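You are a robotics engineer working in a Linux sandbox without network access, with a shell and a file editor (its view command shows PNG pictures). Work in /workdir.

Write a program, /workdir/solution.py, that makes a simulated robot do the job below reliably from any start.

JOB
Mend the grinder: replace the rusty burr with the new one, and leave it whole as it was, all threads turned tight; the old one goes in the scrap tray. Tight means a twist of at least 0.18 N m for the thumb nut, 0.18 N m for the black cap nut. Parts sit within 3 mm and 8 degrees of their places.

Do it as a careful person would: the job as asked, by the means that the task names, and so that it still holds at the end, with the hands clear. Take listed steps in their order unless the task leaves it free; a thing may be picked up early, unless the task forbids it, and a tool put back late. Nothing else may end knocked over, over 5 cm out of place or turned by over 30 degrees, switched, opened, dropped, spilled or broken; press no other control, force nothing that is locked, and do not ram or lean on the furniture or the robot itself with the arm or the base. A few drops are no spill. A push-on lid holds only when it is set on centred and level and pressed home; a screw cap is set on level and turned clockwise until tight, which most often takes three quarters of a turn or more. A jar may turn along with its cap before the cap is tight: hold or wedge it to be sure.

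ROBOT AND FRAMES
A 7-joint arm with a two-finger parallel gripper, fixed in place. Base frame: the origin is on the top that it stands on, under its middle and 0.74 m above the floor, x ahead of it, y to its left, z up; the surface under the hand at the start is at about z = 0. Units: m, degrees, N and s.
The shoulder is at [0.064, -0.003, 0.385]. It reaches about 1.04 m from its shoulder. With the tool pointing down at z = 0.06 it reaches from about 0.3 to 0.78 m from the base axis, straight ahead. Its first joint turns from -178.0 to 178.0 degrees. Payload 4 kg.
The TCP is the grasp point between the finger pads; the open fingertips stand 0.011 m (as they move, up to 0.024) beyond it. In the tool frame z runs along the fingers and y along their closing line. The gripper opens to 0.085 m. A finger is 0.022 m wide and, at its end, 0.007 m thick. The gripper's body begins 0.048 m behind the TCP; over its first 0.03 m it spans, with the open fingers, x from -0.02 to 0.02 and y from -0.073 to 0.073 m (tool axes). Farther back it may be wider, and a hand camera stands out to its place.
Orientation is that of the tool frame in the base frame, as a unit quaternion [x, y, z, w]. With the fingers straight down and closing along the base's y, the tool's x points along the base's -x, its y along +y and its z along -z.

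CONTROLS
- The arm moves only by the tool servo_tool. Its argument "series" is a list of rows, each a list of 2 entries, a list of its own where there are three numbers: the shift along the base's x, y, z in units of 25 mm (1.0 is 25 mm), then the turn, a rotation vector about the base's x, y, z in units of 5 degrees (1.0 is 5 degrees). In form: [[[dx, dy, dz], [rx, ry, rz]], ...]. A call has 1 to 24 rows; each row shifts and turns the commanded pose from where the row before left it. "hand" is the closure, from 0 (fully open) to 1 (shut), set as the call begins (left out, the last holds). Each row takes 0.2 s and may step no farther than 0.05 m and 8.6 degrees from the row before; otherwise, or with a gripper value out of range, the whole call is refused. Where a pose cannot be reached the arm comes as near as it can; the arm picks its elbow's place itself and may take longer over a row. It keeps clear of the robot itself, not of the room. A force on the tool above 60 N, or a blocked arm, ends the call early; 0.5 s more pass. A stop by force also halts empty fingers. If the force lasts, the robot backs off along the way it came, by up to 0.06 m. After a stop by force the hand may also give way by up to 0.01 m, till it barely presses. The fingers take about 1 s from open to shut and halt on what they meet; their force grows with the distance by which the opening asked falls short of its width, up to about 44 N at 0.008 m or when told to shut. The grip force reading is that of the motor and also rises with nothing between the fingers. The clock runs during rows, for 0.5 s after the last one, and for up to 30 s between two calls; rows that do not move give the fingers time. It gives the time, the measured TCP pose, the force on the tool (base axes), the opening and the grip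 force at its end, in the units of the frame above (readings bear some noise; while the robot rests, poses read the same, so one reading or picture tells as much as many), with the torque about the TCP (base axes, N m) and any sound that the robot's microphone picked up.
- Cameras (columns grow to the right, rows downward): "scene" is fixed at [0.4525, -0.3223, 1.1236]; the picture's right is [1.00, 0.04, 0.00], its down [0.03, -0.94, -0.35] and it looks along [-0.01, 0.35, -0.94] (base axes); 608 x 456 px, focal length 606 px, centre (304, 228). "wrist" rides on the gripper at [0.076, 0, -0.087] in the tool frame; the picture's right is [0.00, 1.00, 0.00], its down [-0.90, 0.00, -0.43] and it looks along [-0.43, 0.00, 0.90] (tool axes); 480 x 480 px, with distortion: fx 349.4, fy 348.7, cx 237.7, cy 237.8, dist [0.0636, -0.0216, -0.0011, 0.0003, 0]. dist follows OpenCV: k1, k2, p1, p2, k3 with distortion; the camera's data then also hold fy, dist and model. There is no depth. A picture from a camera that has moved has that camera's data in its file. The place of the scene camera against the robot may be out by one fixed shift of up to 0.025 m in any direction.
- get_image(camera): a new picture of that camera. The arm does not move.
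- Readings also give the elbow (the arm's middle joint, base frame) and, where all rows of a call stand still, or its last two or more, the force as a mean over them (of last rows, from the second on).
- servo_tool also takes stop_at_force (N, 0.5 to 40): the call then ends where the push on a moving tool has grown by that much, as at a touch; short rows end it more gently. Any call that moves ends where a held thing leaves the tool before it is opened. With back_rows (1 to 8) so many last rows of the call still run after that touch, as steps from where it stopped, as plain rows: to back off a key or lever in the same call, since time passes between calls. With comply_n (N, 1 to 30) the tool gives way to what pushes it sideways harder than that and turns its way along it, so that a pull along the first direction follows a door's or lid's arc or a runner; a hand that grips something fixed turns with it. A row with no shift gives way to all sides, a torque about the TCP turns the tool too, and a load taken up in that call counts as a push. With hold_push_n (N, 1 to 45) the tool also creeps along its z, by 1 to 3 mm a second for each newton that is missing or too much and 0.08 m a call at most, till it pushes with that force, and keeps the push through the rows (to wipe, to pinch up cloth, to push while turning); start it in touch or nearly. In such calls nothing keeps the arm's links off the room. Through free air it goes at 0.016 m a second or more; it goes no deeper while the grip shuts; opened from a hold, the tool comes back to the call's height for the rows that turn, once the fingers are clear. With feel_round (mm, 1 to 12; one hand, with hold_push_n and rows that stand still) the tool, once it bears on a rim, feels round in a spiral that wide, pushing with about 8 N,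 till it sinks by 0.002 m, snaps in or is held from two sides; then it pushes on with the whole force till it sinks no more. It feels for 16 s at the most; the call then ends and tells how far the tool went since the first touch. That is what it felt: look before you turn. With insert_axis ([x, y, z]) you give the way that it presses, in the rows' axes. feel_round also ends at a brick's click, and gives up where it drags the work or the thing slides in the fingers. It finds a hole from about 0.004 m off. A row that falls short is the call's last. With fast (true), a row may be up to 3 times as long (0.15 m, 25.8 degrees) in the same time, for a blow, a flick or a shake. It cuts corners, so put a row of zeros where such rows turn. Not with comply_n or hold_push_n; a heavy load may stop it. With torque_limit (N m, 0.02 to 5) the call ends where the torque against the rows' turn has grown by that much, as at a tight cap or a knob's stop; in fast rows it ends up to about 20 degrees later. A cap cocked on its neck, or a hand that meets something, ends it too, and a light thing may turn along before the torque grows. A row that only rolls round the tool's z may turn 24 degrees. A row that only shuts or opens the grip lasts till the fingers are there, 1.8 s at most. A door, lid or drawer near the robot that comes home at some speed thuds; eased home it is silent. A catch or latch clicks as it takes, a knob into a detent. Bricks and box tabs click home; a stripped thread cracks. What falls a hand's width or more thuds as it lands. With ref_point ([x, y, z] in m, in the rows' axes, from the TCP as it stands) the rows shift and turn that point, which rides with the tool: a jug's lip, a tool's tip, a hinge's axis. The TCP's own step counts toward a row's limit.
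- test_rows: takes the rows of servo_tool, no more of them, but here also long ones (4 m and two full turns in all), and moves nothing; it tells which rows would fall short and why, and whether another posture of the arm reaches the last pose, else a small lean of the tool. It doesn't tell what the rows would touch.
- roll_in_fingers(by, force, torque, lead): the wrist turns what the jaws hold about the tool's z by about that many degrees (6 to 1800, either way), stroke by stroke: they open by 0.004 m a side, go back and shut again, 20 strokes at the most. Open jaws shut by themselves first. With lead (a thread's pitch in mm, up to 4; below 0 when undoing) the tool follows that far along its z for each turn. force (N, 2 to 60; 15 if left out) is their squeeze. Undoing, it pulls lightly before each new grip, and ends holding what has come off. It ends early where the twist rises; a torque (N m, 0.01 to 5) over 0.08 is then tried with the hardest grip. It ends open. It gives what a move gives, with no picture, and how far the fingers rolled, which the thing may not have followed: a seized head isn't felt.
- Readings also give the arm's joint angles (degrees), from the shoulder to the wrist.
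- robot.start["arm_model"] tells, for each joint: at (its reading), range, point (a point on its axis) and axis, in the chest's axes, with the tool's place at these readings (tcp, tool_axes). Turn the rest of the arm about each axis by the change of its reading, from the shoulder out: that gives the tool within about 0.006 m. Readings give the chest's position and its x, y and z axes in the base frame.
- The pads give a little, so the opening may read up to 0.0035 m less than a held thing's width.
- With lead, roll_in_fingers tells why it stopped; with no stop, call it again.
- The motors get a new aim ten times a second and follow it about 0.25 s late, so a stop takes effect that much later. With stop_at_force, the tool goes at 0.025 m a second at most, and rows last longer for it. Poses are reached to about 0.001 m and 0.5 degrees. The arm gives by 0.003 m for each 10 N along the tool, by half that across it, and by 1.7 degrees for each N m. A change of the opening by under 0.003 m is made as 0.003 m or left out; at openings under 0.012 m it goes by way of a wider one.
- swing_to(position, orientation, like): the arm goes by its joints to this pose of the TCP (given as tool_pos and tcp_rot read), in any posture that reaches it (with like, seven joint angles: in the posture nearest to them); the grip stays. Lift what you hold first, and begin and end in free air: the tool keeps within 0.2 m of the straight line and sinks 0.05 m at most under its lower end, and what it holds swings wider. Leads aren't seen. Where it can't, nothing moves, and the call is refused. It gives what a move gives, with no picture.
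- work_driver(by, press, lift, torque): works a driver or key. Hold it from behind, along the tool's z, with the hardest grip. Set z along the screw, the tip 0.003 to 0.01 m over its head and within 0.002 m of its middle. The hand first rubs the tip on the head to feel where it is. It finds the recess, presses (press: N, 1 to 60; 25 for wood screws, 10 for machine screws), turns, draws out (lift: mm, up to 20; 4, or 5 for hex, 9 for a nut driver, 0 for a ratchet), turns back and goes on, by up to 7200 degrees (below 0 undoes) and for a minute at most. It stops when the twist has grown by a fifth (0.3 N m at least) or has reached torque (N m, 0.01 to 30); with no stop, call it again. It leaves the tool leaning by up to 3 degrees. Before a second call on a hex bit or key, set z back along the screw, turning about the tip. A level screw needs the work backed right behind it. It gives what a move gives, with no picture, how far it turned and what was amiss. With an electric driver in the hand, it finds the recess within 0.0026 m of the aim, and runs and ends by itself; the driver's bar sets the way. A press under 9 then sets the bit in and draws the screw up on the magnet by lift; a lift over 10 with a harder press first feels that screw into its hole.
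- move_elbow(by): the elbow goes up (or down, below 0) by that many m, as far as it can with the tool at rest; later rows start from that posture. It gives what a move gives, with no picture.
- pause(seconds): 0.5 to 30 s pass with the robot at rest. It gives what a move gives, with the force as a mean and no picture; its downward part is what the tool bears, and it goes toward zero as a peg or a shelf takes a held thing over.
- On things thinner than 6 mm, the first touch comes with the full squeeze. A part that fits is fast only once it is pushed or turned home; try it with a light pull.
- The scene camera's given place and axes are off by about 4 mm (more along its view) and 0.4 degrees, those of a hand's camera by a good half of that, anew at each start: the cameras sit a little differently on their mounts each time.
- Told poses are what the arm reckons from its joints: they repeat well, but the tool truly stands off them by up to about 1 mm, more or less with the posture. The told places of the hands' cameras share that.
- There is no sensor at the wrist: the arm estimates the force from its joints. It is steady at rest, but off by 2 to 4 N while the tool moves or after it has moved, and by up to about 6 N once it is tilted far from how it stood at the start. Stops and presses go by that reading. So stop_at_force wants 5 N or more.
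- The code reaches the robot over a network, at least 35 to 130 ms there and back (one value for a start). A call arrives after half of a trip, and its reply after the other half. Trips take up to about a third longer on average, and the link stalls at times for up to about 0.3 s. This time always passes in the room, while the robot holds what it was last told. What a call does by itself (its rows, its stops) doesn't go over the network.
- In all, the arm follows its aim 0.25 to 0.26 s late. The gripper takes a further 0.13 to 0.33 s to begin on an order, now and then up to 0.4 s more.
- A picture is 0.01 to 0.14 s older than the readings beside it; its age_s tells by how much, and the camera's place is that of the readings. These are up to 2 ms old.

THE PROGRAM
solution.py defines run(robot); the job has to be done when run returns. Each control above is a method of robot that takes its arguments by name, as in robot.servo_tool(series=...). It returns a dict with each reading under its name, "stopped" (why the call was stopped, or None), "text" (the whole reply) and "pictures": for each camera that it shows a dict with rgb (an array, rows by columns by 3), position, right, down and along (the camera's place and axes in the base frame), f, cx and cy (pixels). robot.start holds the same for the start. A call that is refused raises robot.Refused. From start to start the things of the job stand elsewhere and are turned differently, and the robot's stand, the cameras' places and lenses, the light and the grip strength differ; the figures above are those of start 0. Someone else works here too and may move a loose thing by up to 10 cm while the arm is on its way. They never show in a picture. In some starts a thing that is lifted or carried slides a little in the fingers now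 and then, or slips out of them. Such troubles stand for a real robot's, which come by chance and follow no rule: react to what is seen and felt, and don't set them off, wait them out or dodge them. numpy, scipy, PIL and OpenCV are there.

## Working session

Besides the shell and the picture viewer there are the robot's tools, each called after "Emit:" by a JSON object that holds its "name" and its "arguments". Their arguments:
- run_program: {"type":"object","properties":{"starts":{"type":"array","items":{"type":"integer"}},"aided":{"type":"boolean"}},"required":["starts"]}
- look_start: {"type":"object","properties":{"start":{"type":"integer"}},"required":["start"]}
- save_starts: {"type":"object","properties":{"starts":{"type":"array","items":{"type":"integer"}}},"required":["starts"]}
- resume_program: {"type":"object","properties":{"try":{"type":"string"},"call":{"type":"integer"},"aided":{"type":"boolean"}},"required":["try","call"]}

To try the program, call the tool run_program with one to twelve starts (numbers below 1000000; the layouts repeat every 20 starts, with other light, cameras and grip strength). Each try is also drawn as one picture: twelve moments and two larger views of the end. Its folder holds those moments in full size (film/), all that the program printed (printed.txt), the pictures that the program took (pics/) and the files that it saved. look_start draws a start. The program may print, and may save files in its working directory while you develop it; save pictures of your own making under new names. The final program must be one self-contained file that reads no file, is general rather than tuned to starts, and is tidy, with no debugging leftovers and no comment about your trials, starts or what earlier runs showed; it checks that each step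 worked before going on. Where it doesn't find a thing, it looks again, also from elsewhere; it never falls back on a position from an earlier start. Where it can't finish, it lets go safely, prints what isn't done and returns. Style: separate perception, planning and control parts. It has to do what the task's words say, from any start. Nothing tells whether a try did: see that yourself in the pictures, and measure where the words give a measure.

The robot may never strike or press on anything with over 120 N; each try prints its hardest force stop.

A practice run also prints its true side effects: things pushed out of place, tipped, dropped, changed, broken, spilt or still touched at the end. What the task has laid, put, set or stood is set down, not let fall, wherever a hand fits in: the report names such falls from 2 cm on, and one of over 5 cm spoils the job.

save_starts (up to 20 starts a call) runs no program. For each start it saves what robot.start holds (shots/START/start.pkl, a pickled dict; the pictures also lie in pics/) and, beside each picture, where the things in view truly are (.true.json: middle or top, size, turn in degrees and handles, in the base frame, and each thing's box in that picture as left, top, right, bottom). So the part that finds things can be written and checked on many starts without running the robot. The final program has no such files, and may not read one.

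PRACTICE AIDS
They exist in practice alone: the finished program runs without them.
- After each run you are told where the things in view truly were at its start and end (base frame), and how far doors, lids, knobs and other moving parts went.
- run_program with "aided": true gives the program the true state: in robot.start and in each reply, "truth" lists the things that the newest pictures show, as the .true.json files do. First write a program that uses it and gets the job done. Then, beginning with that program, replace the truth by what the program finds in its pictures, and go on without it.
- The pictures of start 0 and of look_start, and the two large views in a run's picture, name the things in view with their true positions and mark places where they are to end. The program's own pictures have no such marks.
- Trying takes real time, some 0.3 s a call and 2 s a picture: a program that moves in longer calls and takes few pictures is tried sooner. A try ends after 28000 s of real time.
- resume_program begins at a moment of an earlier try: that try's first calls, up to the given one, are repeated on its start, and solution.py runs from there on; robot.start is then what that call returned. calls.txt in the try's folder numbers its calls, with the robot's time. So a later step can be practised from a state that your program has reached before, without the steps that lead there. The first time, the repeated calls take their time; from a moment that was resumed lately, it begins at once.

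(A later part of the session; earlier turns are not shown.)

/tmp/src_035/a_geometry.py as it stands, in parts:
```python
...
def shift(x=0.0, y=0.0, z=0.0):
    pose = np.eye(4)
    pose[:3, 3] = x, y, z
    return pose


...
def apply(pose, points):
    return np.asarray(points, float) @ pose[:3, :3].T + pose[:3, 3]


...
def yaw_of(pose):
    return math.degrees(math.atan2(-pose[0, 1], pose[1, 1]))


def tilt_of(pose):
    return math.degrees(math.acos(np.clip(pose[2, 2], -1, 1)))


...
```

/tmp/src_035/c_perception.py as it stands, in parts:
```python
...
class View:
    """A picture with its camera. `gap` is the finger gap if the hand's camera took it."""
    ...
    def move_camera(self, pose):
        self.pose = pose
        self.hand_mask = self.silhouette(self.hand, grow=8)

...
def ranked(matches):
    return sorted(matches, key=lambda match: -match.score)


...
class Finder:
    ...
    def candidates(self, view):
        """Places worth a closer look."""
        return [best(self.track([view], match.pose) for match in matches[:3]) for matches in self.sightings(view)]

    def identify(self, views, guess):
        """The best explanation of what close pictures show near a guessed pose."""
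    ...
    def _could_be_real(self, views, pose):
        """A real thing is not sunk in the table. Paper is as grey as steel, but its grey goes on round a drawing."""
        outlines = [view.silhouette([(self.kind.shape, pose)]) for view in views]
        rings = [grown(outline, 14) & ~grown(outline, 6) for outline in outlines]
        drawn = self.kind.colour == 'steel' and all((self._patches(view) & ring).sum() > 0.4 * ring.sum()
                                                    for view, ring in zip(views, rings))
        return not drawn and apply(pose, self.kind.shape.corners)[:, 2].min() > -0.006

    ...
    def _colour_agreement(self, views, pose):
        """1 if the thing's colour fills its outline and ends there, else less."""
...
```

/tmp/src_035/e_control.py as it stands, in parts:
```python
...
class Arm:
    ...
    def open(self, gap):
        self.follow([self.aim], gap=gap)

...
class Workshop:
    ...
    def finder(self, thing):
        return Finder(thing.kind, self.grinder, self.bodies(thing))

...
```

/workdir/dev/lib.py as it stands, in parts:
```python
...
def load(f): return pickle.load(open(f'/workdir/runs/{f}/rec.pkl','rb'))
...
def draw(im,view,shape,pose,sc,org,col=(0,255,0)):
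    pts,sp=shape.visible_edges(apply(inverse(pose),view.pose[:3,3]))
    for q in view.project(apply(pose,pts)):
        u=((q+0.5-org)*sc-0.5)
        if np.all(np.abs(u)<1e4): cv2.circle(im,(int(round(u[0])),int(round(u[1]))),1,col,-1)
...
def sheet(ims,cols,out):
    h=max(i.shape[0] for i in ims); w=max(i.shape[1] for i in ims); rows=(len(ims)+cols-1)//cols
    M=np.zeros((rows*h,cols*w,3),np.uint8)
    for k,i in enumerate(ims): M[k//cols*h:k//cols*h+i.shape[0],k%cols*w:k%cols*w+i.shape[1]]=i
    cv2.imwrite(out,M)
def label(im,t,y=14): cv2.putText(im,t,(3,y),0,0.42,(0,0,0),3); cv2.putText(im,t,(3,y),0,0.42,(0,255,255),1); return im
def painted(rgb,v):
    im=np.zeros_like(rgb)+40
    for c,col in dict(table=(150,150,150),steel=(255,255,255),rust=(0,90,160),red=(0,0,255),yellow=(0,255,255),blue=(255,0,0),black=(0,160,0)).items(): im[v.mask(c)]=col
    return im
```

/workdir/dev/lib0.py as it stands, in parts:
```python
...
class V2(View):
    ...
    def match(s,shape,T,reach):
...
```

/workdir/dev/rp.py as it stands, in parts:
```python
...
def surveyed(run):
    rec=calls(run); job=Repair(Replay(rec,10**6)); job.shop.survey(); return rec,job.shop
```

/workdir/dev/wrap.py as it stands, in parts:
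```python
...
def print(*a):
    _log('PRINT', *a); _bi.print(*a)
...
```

View /workdir/v/b.png

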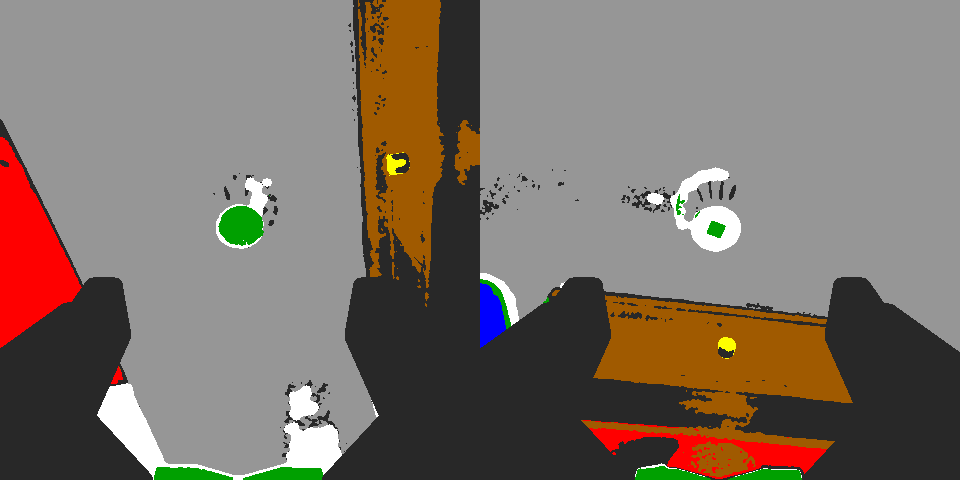

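```bash
cd /workdir; cat > dev/t36.py <<'EOF'
exec(open('/workdir/dev/rp.py').read())
from PIL import Image
def filed(run,name):
    p=json.load(open(f'/workdir/runs/{run}/pics/{name}.json')); p['rgb']=np.array(Image.open(f'/workdir/runs/{run}/pics/{name}.png').convert('RGB')); return p
rec,shop=surveyed('036_start151')
f=shop.finder(shop.new_burr); shape=f.kind.shape; ims=[]
print('grinder',shop.grinder[:3,3],yaw_of(shop.grinder),'tray',shop.tray.pose[:3,3])
for pair in (('032','034'),('048','050'),('053','055'),('061','064')):
    views=[]
    for n in pair:
        v=View(filed('035_start151',n+'_wrist'),shop.wrist_tint,0.0852); v.move_camera(v.pose@shop.wrist_error); views.append(v)
    guess=shift(*views[0].tool[:2,3],max(0,views[0].tool[2,3]-0.06-0.6*0.043-0.036))
    m=f.identify(views,guess)
    print(pair,'tool',views[0].tool[:3,3],round(m.score,3),apply(m.pose,shape.centre)*1000,'tilt',round(tilt_of(m.pose),1),'low',round(apply(m.pose,shape.corners)[:,2].min()*1000,1),'col',round(f._colour_agreement(views,m.pose),2))
    for v,n in zip(views,pair):
        im=np.ascontiguousarray(filed('035_start151',n+'_wrist')['rgb'][:,:,::-1]); draw(im,v,shape,m.pose,1,np.zeros(2)); ims.append(label(cv2.resize(im,(400,400)),f'{n} {m.score:.2f}'))
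sheet(ims,4,'v/b.png')
EOF
python dev/t36.py
```

```text
grinder [ 0.55  0.29 -0.  ] 179.82057825914814 tray [0.35 0.29 0.  ]
('032', '034') tool [0.41 0.31 0.13] 0.292 [423.56 270.7   36.93] tilt 122.0 low 17.2 col 1.0
('048', '050') tool [ 0.57 -0.03  0.2 ] 0.0 [559.68 -66.69  94.57] tilt 0.0 low 76.6 col 1.0
('053', '055') tool [0.41 0.27 0.13] 0.302 [420.46 266.23  27.98] tilt 108.0 low 11.0 col 0.92
('061', '064') tool [0.44 0.35 0.13] 0.202 [400.6  330.23  16.81] tilt 106.0 low -0.0 col 0.89
```

View /workdir/v/b.png

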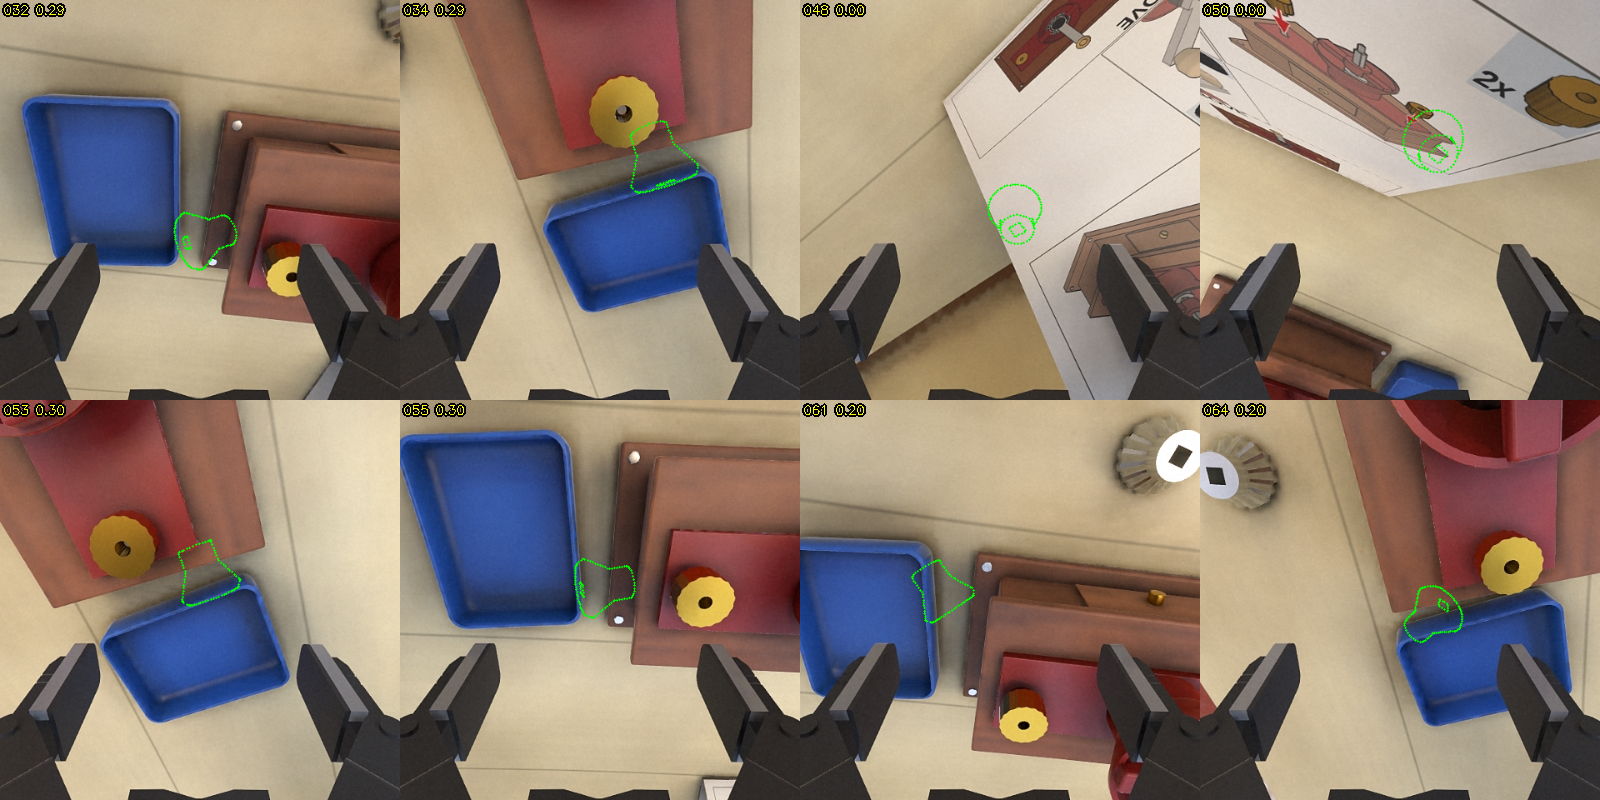

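```bash
cd /workdir; cat dev/t23.py; cat dev/t34.py; cat dev/wrap.py; ls runs | sed 's/_start.*//' | uniq -c | tr '\n' ' '; ls runs/*/calls.pkl | wc -l
```

```text
exec(open('/workdir/dev/rp.py').read())
import re
# every recorded identify of a part that was really there, with the present code
NAMES={'thumb nut':THUMB_NUT,'black cap nut':CAP_NUT,'new burr':NEW_BURR,'rusty burr':RUSTY_BURR,'black collar':COLLAR,'grinder crank':CRANK,'grinder hopper':HOPPER}
for run in [r.split('/')[-1] for a in sys.argv[2:] for r in sorted(glob.glob(f'/workdir/runs/{a}*'))]:
    try: rec,shop=surveyed(run)
    except BaseException as e: print(run,'no survey'); continue
    for l in open(f'/workdir/runs/{run}/log.txt'):
        m=re.match(r' *(\d+) .*~ identify ([a-z ]+) ([\d.]+) at (\S+) yaw (\S+) tilt (\S+) ERR (\S+) .*truetilt (\d+)',l)
        if not m or m[2] not in NAMES or int(m[8])<int(sys.argv[1]) or np.hypot(*eval(m[7])[:2])>40: continue
        i=int(m[1]); ids=[j for j in range(i-6,i+1) if rec[j][0]=='get_image'][-2:]
        K=NAMES[m[2]]; f=Finder(K,shop.grinder,[(GRINDER,shop.grinder),(TRAY.shape,shop.tray.pose)])
        at=np.array(eval(m[4]))/1e3; true=at-np.array(eval(m[7]))/1e3
        r=f.identify([view_at(shop,rec,j) for j in ids],resting(K.shape,shift(*at[:2]),0))
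        print(run[1:].replace('_start','/'),i,m[2],'true',m[8],'was',m[3],m[6],'now',round(r.score,2),round(tilt_of(r.pose)),(apply(r.pose,K.shape.centre)-true)*1e3)
exec(open('/workdir/dev/rp.py').read())
orig=Finder._could_be_real
def f(self,views,pose):
    if self.kind.colour=='steel':
        sp=[]
        for v in views:
            o=v.silhouette([(self.kind.shape,pose)]); ring=grown(o,14)&~grown(o,6); sp.append((self._patches(v)&ring).sum()/max(1,ring.sum()))
        print(name,np.round(sp,2),round(apply(pose,self.kind.shape.corners)[:,2].min()*1e3,1),end=' | ',flush=True)
    return orig(self,views,pose)
Finder._could_be_real=f
for name in [r.split('/')[-1] for a in sys.argv[1:] for r in sorted(glob.glob(f'/workdir/runs/{a}*'))]:
    try: surveyed(name)
    except BaseException as e: print(name,'no survey',end=' | ')


# ---- development wrapper ----
import pickle as _pickle, traceback as _tb, time as _time, builtins as _bi, functools as _ft, copy as _copy
_LOG = None
_DEPTH = [0]
_STATE = dict(n=0, t=0.0, truth=[], shop=None)
def _log(*a):
    if _LOG:
        _LOG.write(f"{_STATE['n']:4d} {_STATE['t']:6.1f} " + '  ' * _DEPTH[0] + ' '.join(str(x) for x in a) + '\n'); _LOG.flush()
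def print(*a):
    _log('PRINT', *a); _bi.print(*a)
def _r(v, k=1, s=1e3): return str(np.round(np.asarray(v, float) * s, k).tolist()).replace(' ', '')
_NAMES = {NEW_BURR: 'new burr', RUSTY_BURR: 'rusty burr', HOPPER: 'grinder hopper', THUMB_NUT: 'thumb nut', COLLAR: 'black collar',
          CRANK: 'grinder crank', CAP_NUT: 'black cap nut', TRAY: 'bmill scrap'}
def _err(kind, pose):
    if pose is None: return 'None'
    c = apply(pose, kind.shape.centre)
    out = f'at {_r(c, 0)} yaw {yaw_of(pose):.0f} tilt {tilt_of(pose):.1f}'
    T = [t for t in _STATE['truth'] if t['name'] == _NAMES[kind]]
    if T:
        pos = lambda t: np.array(t['centre']) if 'centre' in t else np.array(t['top']) + [0, 0, 0.011]
        t = min(T, key=lambda t: np.linalg.norm(pos(t) - c))
        dy = wrap(yaw_of(pose) - t['yaw'] + (90 if kind in (CRANK, HOPPER) else 0), kind.symmetry) if kind.symmetry else 0
        out += f" ERR {_r(c - pos(t))} dyaw {dy:.1f} truetilt {t.get('tilt')}"
    return out
class _Proxy:
    def __init__(s, robot):
        s._r = robot; s.Refused = robot.Refused; s.start = robot.start; s.rec = [('start', {}, s._pack(robot.start))]
    @staticmethod
    def _pack(r):
        r = dict(r)
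        r['pictures'] = {k: dict(p, rgb=cv2.imencode('.png', p['rgb'])[1]) for k, p in (r.get('pictures') or {}).items()}
        return r
    def __getattr__(s, name):
        f = getattr(s._r, name)
        def call(**k):
            _STATE['n'] += 1
            try: r = f(**k)
            except s.Refused as e:
                s.rec.append((name, k, str(e))); _log('.', name, 'REFUSED', str(e)[:300]); raise
            s.rec.append((name, k, s._pack(r)))
            _STATE['t'] = r.get('time', _STATE['t'])
            if name == 'get_image': _STATE['truth'] = r.get('truth') or []; _log('. pic', k['camera'])
            elif name == 'test_rows':
                if 'every row' not in r['text']: _log('. test', r['text'][:200].replace('\n', '|'))
            else:
                o = {a: (round(b, 2) if isinstance(b, float) else b) for a, b in k.items() if a not in ('series', 'position', 'orientation', 'like')}
                R = np.eye(4); R[:3, :3] = Rotation.from_quat(r['tcp_rot']).as_matrix(); J = r['joint angles']
                tot = np.sum(k['series'], axis=0) if 'series' in k else np.zeros((2, 3))
                _log('.', name[:5], len(k.get('series', [])), f"d{_r(tot[0], 1, 25)} r{_r(tot[1], 0, 5)}", o or '', f"-> p{_r(r['tool_pos'])} h{heading_of(R):.0f} F{_r(r['contact_force'], 1, 1)} Tz{r['wrist_torque'][2]} g{r['finger_gap'] * 1e3:.1f} J{J[2]:.0f},{J[4]:.0f},{J[5]:.0f},{J[6]:.0f}",
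                     ('STOP ' + str(r['stopped'])[:70]) if r['stopped'] else '', 'OUTOFREACH' if 'out of reach' in r['text'] else '',
                     *[l[:150] for l in r['text'].split('\n') if l.startswith(('sound', 'felt', 'feel', 'heard')) or 'microphone' in l])
            return r
        return call
def _trace(cls, name, after=None):
    f = getattr(cls, name)
    @_ft.wraps(f)
    def g(self, *a, **k):
        _log(name.upper(), *[x.name for x in a if isinstance(x, Thing)])
        _DEPTH[0] += 1
        try:
            r = f(self, *a, **k)
            if after: _log('=', after(self, r, *a))
            return r
        finally: _DEPTH[0] -= 1
    setattr(cls, name, g)
def _quiet(cls, name, after):
    f = getattr(cls, name)
    @_ft.wraps(f)
    def g(self, *a, **k):
        outer = not _STATE.get('busy'); _STATE['busy'] = True; t0 = _time.process_time()
        try: r = f(self, *a, **k)
        finally:
            if outer: _STATE['busy'] = False
        if outer: _log('~', name, after(self, r, *a), f'({_time.process_time() - t0:.1f}s)')
        return r
    setattr(cls, name, g)
def _held(s):
    out = f'held {_r(s.held[:3, 3])} crook {tilt_of(tool_pose([0, 0, 0], 0) @ s.held):.1f}'
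    return out
def _gerr(s):
    T = [t for t in _STATE['truth0'] if t['name'] == 'grinder hopper']
    out = f'grinder {_r(s.grinder[:3, 3])} yaw {yaw_of(s.grinder):.1f} camerr {_r(s.wrist_error[:3, 3])} scene {_r(s.scene_error[:3, 3])}'
    return out + (f" ERR {_r(s.grinder[:2, 3] - T[0]['centre'][:2])} {wrap(yaw_of(s.grinder) - T[0]['yaw']):.1f}" if T else '')
def _install():
    for n in ('find', '_inspect', 'park', 'set_down', 'let_go', '_unscrew', 'slide_on', 'screw_on', '_start_thread', 'recover', 'line_up', '_tip_back', '_unwind'):
        if hasattr(Workshop, n): _trace(Workshop, n)
    _trace(Workshop, 'survey', lambda s, r: _gerr(s))
    _trace(Workshop, 'pick', lambda s, r, t: _held(s) + f' regrasps {s.grasp.regrasps} next {s.grasp.next_pitch:.0f}')
    _trace(Workshop, 'check_hold', lambda s, r: _held(s) + f' slid {r * 1e3:.1f}')
    for n in ('take_off', 'scrap', 'fit', 'check'): _trace(Repair, n)
    for n in ('identify', 'track', 'follow', 'refine', 'either_way_up'):
        _quiet(Finder, n, lambda s, r, *a: f'{_NAMES[s.kind]} {r.score:.2f} ' + _err(s.kind, r.pose))
    _quiet(Finder, 'candidates', lambda s, r, *a: _NAMES[s.kind] + ' ' + '; '.join(f'{m.score:.2f} ' + _r(m.pose[:3, 3], 0) for m in ranked(r)[:4]))
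    global measure_grinder
    _mg = measure_grinder
    def measure_grinder(*a):
        r = _mg(*a); _log('~ measure_grinder', round(r[0].score, 2)); return r
_real_run = run
def run(robot):
    global _LOG
    _LOG = open('log.txt', 'w'); _install()
    _STATE['truth0'] = robot.start.get('truth') or []
    p = _Proxy(robot)
    try: _real_run(p)
    except Exception:
        _log(_tb.format_exc()); _bi.print('CRASH', _tb.format_exc()[-600:])
    _log('END cpu', round(_time.process_time()))
    _pickle.dump(p.rec, open('calls.pkl', 'wb'))
      1 002       1 003       1 004       1 005       1 006       1 007       8 008       5 009       2 010      12 011       2 012      12 013       8 014       6 015       4 016       6 017       1 018       1 019       1 020       1 021       1 022       1 023       1 024      12 025       1 026       1 027       1 028       1 029       1 030      10 031       6 032       1 033       1 034      12 035       1 036 81
```

```bash
cd /workdir; grep -h "~ identify" runs/0{14,15,16,17,25,31,32}*/log.txt | sed 's/.*~ identify //' | python -c "
import sys,re,collections
import numpy as np
rows=collections.defaultdict(list)
for l in sys.stdin:
    m=re.match(r'([a-z ]+) ([\d.]+) at (\S+) yaw (\S+) tilt (\S+)(?: ERR (\S+) .*truetilt (\S+))?',l)
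    if not m: continue
    err=np.hypot(*eval(m[6])[:2]) if m[6] else None
    tag='?' if err is None else ('true' if err<8 else 'false')
    t=float(m[5]); crooked=min(abs(t-x) for x in (0,90,106,180,75,82,159))>1.5
    rows[m[1],tag,crooked].append(float(m[2]))
for k in sorted(rows): print(k,len(rows[k]),sorted(rows[k])[:40])
"
```

```text
('black cap nut', '?', False) 3 [0.0, 0.03, 0.03]
('black cap nut', '?', True) 1 [0.25]
('black cap nut', 'false', False) 3 [0.0, 0.0, 0.06]
('black cap nut', 'true', False) 23 [0.51, 0.52, 0.54, 0.54, 0.58, 0.59, 0.59, 0.6, 0.6, 0.62, 0.63, 0.63, 0.64, 0.64, 0.64, 0.64, 0.64, 0.64, 0.65, 0.66, 0.68, 0.69, 0.69]
('black collar', '?', False) 6 [0.0, 0.0, 0.05, 0.06, 0.27, 0.27]
('black collar', 'false', False) 3 [0.0, 0.01, 0.02]
('black collar', 'true', False) 27 [0.4, 0.46, 0.5, 0.51, 0.52, 0.54, 0.57, 0.59, 0.59, 0.6, 0.6, 0.61, 0.62, 0.62, 0.62, 0.62, 0.63, 0.63, 0.64, 0.66, 0.67, 0.68, 0.68, 0.68, 0.68, 0.69, 0.69]
('bmill scrap', '?', False) 16 [0.48, 0.49, 0.5, 0.51, 0.55, 0.55, 0.56, 0.56, 0.57, 0.57, 0.57, 0.58, 0.58, 0.6, 0.61, 0.62]
('bmill scrap', 'true', False) 36 [0.42, 0.42, 0.48, 0.49, 0.5, 0.53, 0.55, 0.57, 0.57, 0.57, 0.57, 0.57, 0.57, 0.57, 0.58, 0.58, 0.58, 0.58, 0.58, 0.58, 0.59, 0.59, 0.59, 0.59, 0.59, 0.59, 0.59, 0.59, 0.6, 0.6, 0.61, 0.61, 0.61, 0.62, 0.62, 0.62]
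('grinder crank', '?', False) 16 [0.02, 0.03, 0.03, 0.05, 0.05, 0.09, 0.1, 0.1, 0.1, 0.11, 0.15, 0.19, 0.2, 0.23, 0.24, 0.55]
('grinder crank', '?', True) 3 [0.13, 0.22, 0.34]
('grinder crank', 'false', False) 23 [0.0, 0.01, 0.02, 0.02, 0.03, 0.03, 0.04, 0.05, 0.05, 0.05, 0.05, 0.05, 0.06, 0.06, 0.07, 0.08, 0.08, 0.09, 0.09, 0.09, 0.17, 0.3, 0.37]
('grinder crank', 'false', True) 18 [0.01, 0.2, 0.22, 0.29, 0.31, 0.31, 0.35, 0.4, 0.4, 0.41, 0.42, 0.44, 0.44, 0.45, 0.45, 0.45, 0.46, 0.47]
('grinder crank', 'true', False) 27 [0.31, 0.45, 0.46, 0.47, 0.47, 0.47, 0.48, 0.48, 0.49, 0.49, 0.49, 0.49, 0.5, 0.5, 0.5, 0.5, 0.51, 0.51, 0.53, 0.57, 0.57, 0.57, 0.58, 0.59, 0.6, 0.64, 0.67]
('grinder crank', 'true', True) 3 [0.45, 0.45, 0.46]
('grinder hopper', '?', False) 2 [0.61, 0.61]
('grinder hopper', 'false', False) 12 [0.0, 0.01, 0.01, 0.07, 0.08, 0.09, 0.09, 0.1, 0.1, 0.16, 0.16, 0.17]
('grinder hopper', 'true', False) 18 [0.41, 0.53, 0.56, 0.56, 0.57, 0.58, 0.58, 0.58, 0.59, 0.6, 0.6, 0.63, 0.65, 0.66, 0.66, 0.67, 0.68, 0.69]
('grinder hopper', 'true', True) 2 [0.54, 0.61]
('new burr', '?', False) 20 [0.22, 0.38, 0.42, 0.44, 0.44, 0.44, 0.45, 0.45, 0.46, 0.46, 0.47, 0.48, 0.48, 0.48, 0.48, 0.49, 0.52, 0.52, 0.53, 0.53]
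('new burr', 'false', False) 4 [0.09, 0.15, 0.16, 0.2]
('new burr', 'false', True) 2 [0.25, 0.31]
('new burr', 'true', False) 46 [0.38, 0.39, 0.39, 0.39, 0.4, 0.41, 0.41, 0.42, 0.42, 0.42, 0.43, 0.43, 0.44, 0.44, 0.44, 0.44, 0.44, 0.45, 0.45, 0.45, 0.45, 0.45, 0.45, 0.46, 0.47, 0.47, 0.47, 0.47, 0.48, 0.48, 0.48, 0.48, 0.49, 0.49, 0.49, 0.5, 0.5, 0.51, 0.51, 0.51]
('rusty burr', 'false', False) 18 [0.01, 0.04, 0.04, 0.04, 0.05, 0.05, 0.05, 0.05, 0.05, 0.05, 0.05, 0.06, 0.06, 0.06, 0.1, 0.11, 0.11, 0.22]
('rusty burr', 'true', False) 11 [0.43, 0.44, 0.47, 0.49, 0.51, 0.53, 0.55, 0.61, 0.62, 0.62, 0.7]
('thumb nut', '?', False) 2 [0.63, 0.65]
('thumb nut', 'true', False) 61 [0.42, 0.43, 0.43, 0.47, 0.48, 0.49, 0.5, 0.51, 0.51, 0.51, 0.51, 0.51, 0.52, 0.52, 0.52, 0.53, 0.53, 0.54, 0.55, 0.55, 0.56, 0.56, 0.56, 0.56, 0.58, 0.58, 0.58, 0.59, 0.59, 0.6, 0.61, 0.62, 0.62, 0.63, 0.63, 0.63, 0.63, 0.64, 0.64, 0.65]
('thumb nut', 'true', True) 3 [0.44, 0.46, 0.66]
```

```bash
cd /workdir; ls runs/035_start151/pics/*scene.png | head -5; python -c "
import cv2, numpy as np, glob
fs=sorted(glob.glob('runs/035_start151/pics/*scene.png'))[:4]
a=[cv2.putText(cv2.imread(f),f[-13:],(5,20),0,0.6,(0,255,255),2) for f in fs]
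cv2.imwrite('v/a.png', np.vstack([np.hstack(a[:2]),np.hstack(a[2:4])]))
"; ls runs/035_start151
```

```text
runs/035_start151/pics/000_scene.png
runs/035_start151/pics/002_scene.png
runs/035_start151/pics/019_scene.png
runs/035_start151/pics/045_scene.png
runs/035_start151/pics/101_scene.png
calls.txt
film
film.png
pics
printed.txt
solution.py
```

View /workdir/v/a.png

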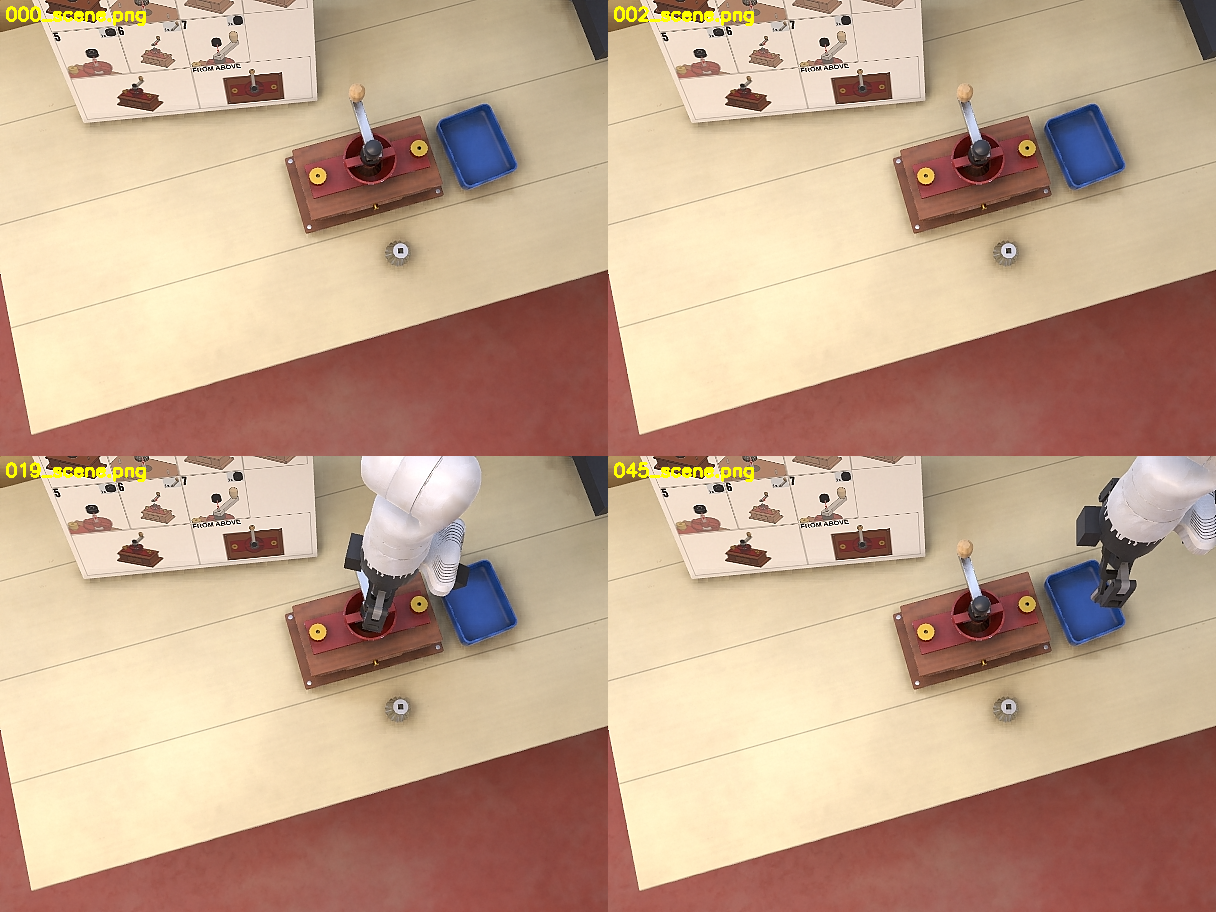

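```bash
cd /workdir; ls runs/035_start151/pics/*scene.png runs/035_start151/film; python -c "
import cv2, numpy as np, glob
fs=sorted(glob.glob('runs/035_start151/pics/*scene.png'))
fs=[fs[4],fs[-1]]+sorted(glob.glob('runs/035_start151/film/*.png'))[:2]
a=[cv2.putText(cv2.resize(cv2.imread(f),(608,456)),f[-16:],(5,20),0,0.6,(0,255,255),2) for f in fs]
cv2.imwrite('v/a.png', np.vstack([np.hstack(a[:2]),np.hstack(a[2:4])]))
"
```

```text
runs/035_start151/pics/000_scene.png
runs/035_start151/pics/002_scene.png
runs/035_start151/pics/019_scene.png
runs/035_start151/pics/045_scene.png
runs/035_start151/pics/101_scene.png
runs/035_start151/pics/123_scene.png
runs/035_start151/pics/143_scene.png
runs/035_start151/pics/185_scene.png
runs/035_start151/pics/225_scene.png
runs/035_start151/pics/245_scene.png

runs/035_start151/film:
00_0s.png
01_24s.png
02_47s.png
03_101s.png
04_143s.png
05_190s.png
06_240s.png
07_271s.png
08_336s.png
09_448s.png
10_542s.png
11_652s.png
```

View /workdir/v/a.png

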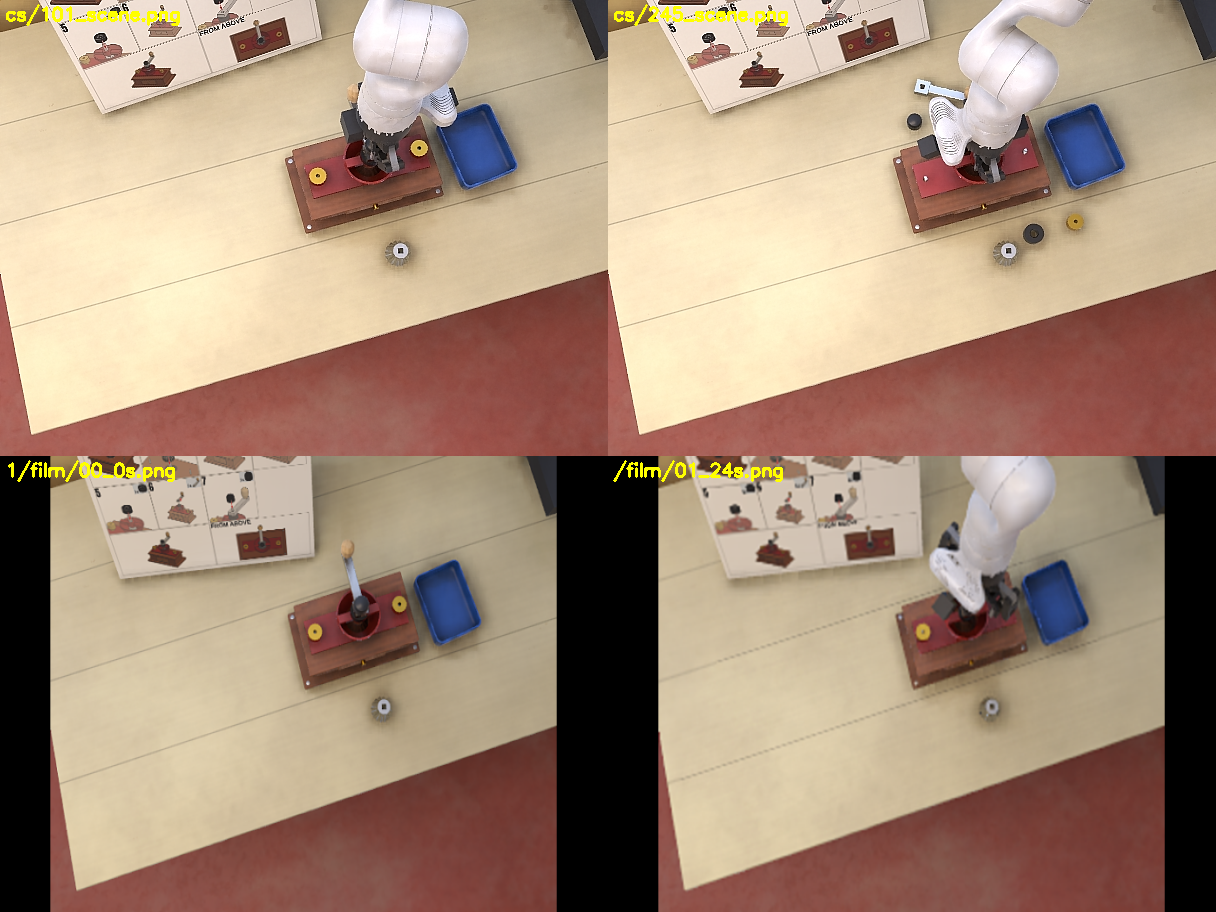

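```bash
cd /workdir; ls shots | head -30 | tr '\n' ' '; python - <<'EOF'
import json,glob
for f in sorted(glob.glob('shots/*/pics/*scene*.true.json'))[:20]:
    T=json.load(open(f))
    T=T if isinstance(T,list) else T.get('things',T)
    names=[t['name'] for t in T]
    print(f.split('/')[1],[ {k:t[k] for k in t if k!='box'} for t in T if t['name'] not in ('thumb nut','black cap nut','new burr','rusty burr','black collar','grinder crank','grinder hopper','bmill scrap')])
EOF
```

```text
0 1 10 11 12 13 14 15 16 17 18 19 2 3 4 5 6 7 8 9 0 [{'name': 'leaflet', 'centre': [0.151, 0.381, 0.133], 'size': [0.42, 0.193, 0.265], 'yaw': -10.0, 'tilt': 0, 'foot_top_z': [0.0, 0.265]}]
1 [{'name': 'scrap tray', 'centre': [0.233, 0.404, 0.015], 'size': [0.13, 0.1, 0.03], 'yaw': -108.0, 'tilt': 0, 'foot_top_z': [0.0, 0.03]}]
10 []
11 []
12 []
13 []
14 []
15 []
16 []
17 [{'name': 'leaflet', 'centre': [0.293, 0.285, 0.133], 'size': [0.42, 0.193, 0.265], 'yaw': -11.0, 'tilt': 0, 'foot_top_z': [0.0, 0.265]}]
18 []
19 [{'name': 'leaflet', 'centre': [0.647, -0.013, 0.133], 'size': [0.42, 0.193, 0.265], 'yaw': -180.0, 'tilt': 0, 'foot_top_z': [0.0, 0.265]}]
2 [{'name': 'scrap tray', 'centre': [0.304, 0.336, 0.015], 'size': [0.13, 0.1, 0.03], 'yaw': 4.0, 'tilt': 0, 'foot_top_z': [0.0, 0.03]}]
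3 [{'name': 'scrap tray', 'centre': [0.2, 0.34, 0.015], 'size': [0.13, 0.1, 0.03], 'yaw': 180.0, 'tilt': 0, 'foot_top_z': [0.0, 0.03]}]
4 []
5 [{'name': 'leaflet', 'centre': [0.341, -0.244, 0.133], 'size': [0.42, 0.193, 0.265], 'yaw': -88.0, 'tilt': 0, 'foot_top_z': [0.0, 0.265]}]
6 []
7 [{'name': 'scrap tray', 'centre': [0.274, 0.292, 0.015], 'size': [0.13, 0.1, 0.03], 'yaw': -111.0, 'tilt': 0, 'foot_top_z': [0.0, 0.03]}]
8 []
9 []
```

```bash
cd /workdir; python - <<'EOF'
import cv2,numpy as np,glob
fs=sorted(glob.glob('shots/*/pics/*scene.png'),key=lambda f:int(f.split('/')[1]))[:20]
a=[cv2.putText(cv2.resize(cv2.imread(f),(380,285)),f.split('/')[1],(5,20),0,0.6,(0,255,255),2) for f in fs]
cv2.imwrite('v/a.png',np.vstack([np.hstack(a[i:i+5]) for i in range(0,20,5)]))
EOF
```

```text
(no output)
```

View /workdir/v/a.png

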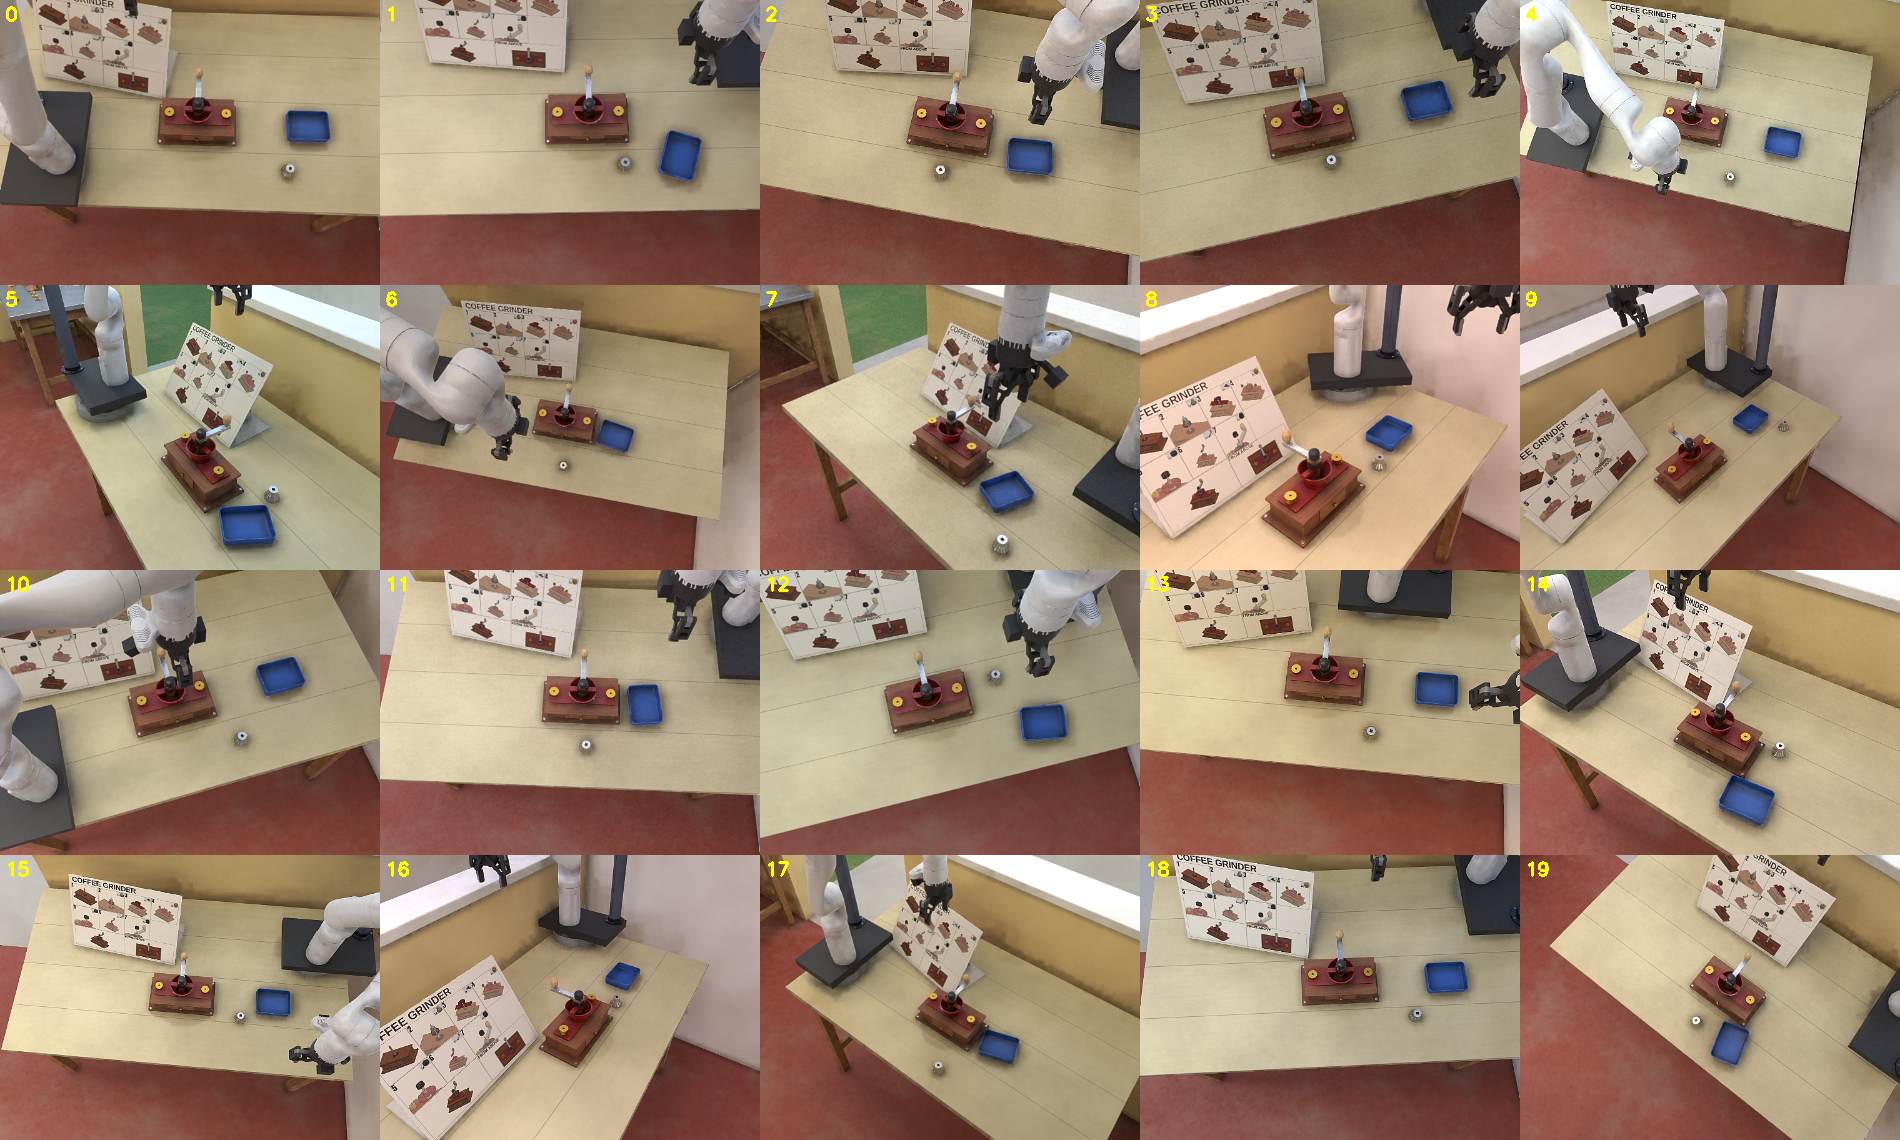

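```bash
cd /workdir; cat >> dev/rp.py <<'EOF'

def filed(run,name):
    from PIL import Image
    p=json.load(open(f'/workdir/runs/{run}/pics/{name}.json')); p['rgb']=np.array(Image.open(f'/workdir/runs/{run}/pics/{name}.png').convert('RGB')); return p
EOF
cat > dev/t37.py <<'EOF'
exec(open('/workdir/dev/rp.py').read())
rec,shop=surveyed('036_start151')
f=shop.finder(shop.new_burr); shape=f.kind.shape; ims=[]
for n in ('037_wrist','039_wrist','042_wrist','044_wrist','045_scene'):
    p=filed('035_start151',n)
    if 'wrist' in n: v=View(p,shop.wrist_tint,0.0852); v.move_camera(v.pose@shop.wrist_error)
    else: v=View(p,shop.scene_tint); v.move_camera(shop.scene_error@v.pose)
    im=np.ascontiguousarray(p['rgb'][:,:,::-1])
    for m in ranked(f.candidates(v))[:4]:
        print(n,round(m.score,2),apply(m.pose,shape.centre)*1000,round(tilt_of(m.pose)),f._could_be_real([v],m.pose))
        draw(im,v,shape,m.pose,1,np.zeros(2))
    ims+=[label(cv2.resize(im,(380,380)),n),cv2.resize(painted(p['rgb'],v),(380,380))]
sheet(ims,4,'v/b.png')
EOF
python dev/t37.py
```

```text
037_wrist 0.52 [532.55 434.25  18.  ] 0 True
037_wrist 0.1 [110.68 568.52  16.81] 106 True
037_wrist 0.07 [421.35 284.04  18.  ] 180 True
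037_wrist 0.04 [ 86.58 560.73  16.81] 106 True
039_wrist 0.51 [532.74 434.07  18.  ] 0 True
039_wrist 0.22 [421.44 247.    18.  ] 180 True
039_wrist 0.12 [153.6  684.6   16.81] 106 True
039_wrist 0.1 [437.15 330.32  16.81] 106 True
042_wrist 0.22 [414.39 272.75  16.81] 106 True
042_wrist 0.09 [417.21 336.83  16.81] 106 True
042_wrist 0.08 [ 248.29 -101.61   16.81] 106 True
042_wrist 0.06 [280.07 296.08  16.81] 106 True
044_wrist 0.53 [532.62 434.39  18.  ] 0 True
044_wrist 0.4 [569.77 -35.23  16.81] 106 True
044_wrist 0.14 [443.71 252.69  18.  ] 0 False
044_wrist 0.07 [296.57 273.61  16.81] 106 True
045_scene 0.58 [532.83 436.38  18.  ] 0 True
045_scene 0.22 [411.3  312.23  16.81] 106 True
045_scene 0.2 [409.99 277.38  16.81] 106 True
045_scene 0.11 [934.19 399.41  16.81] 106 True
```

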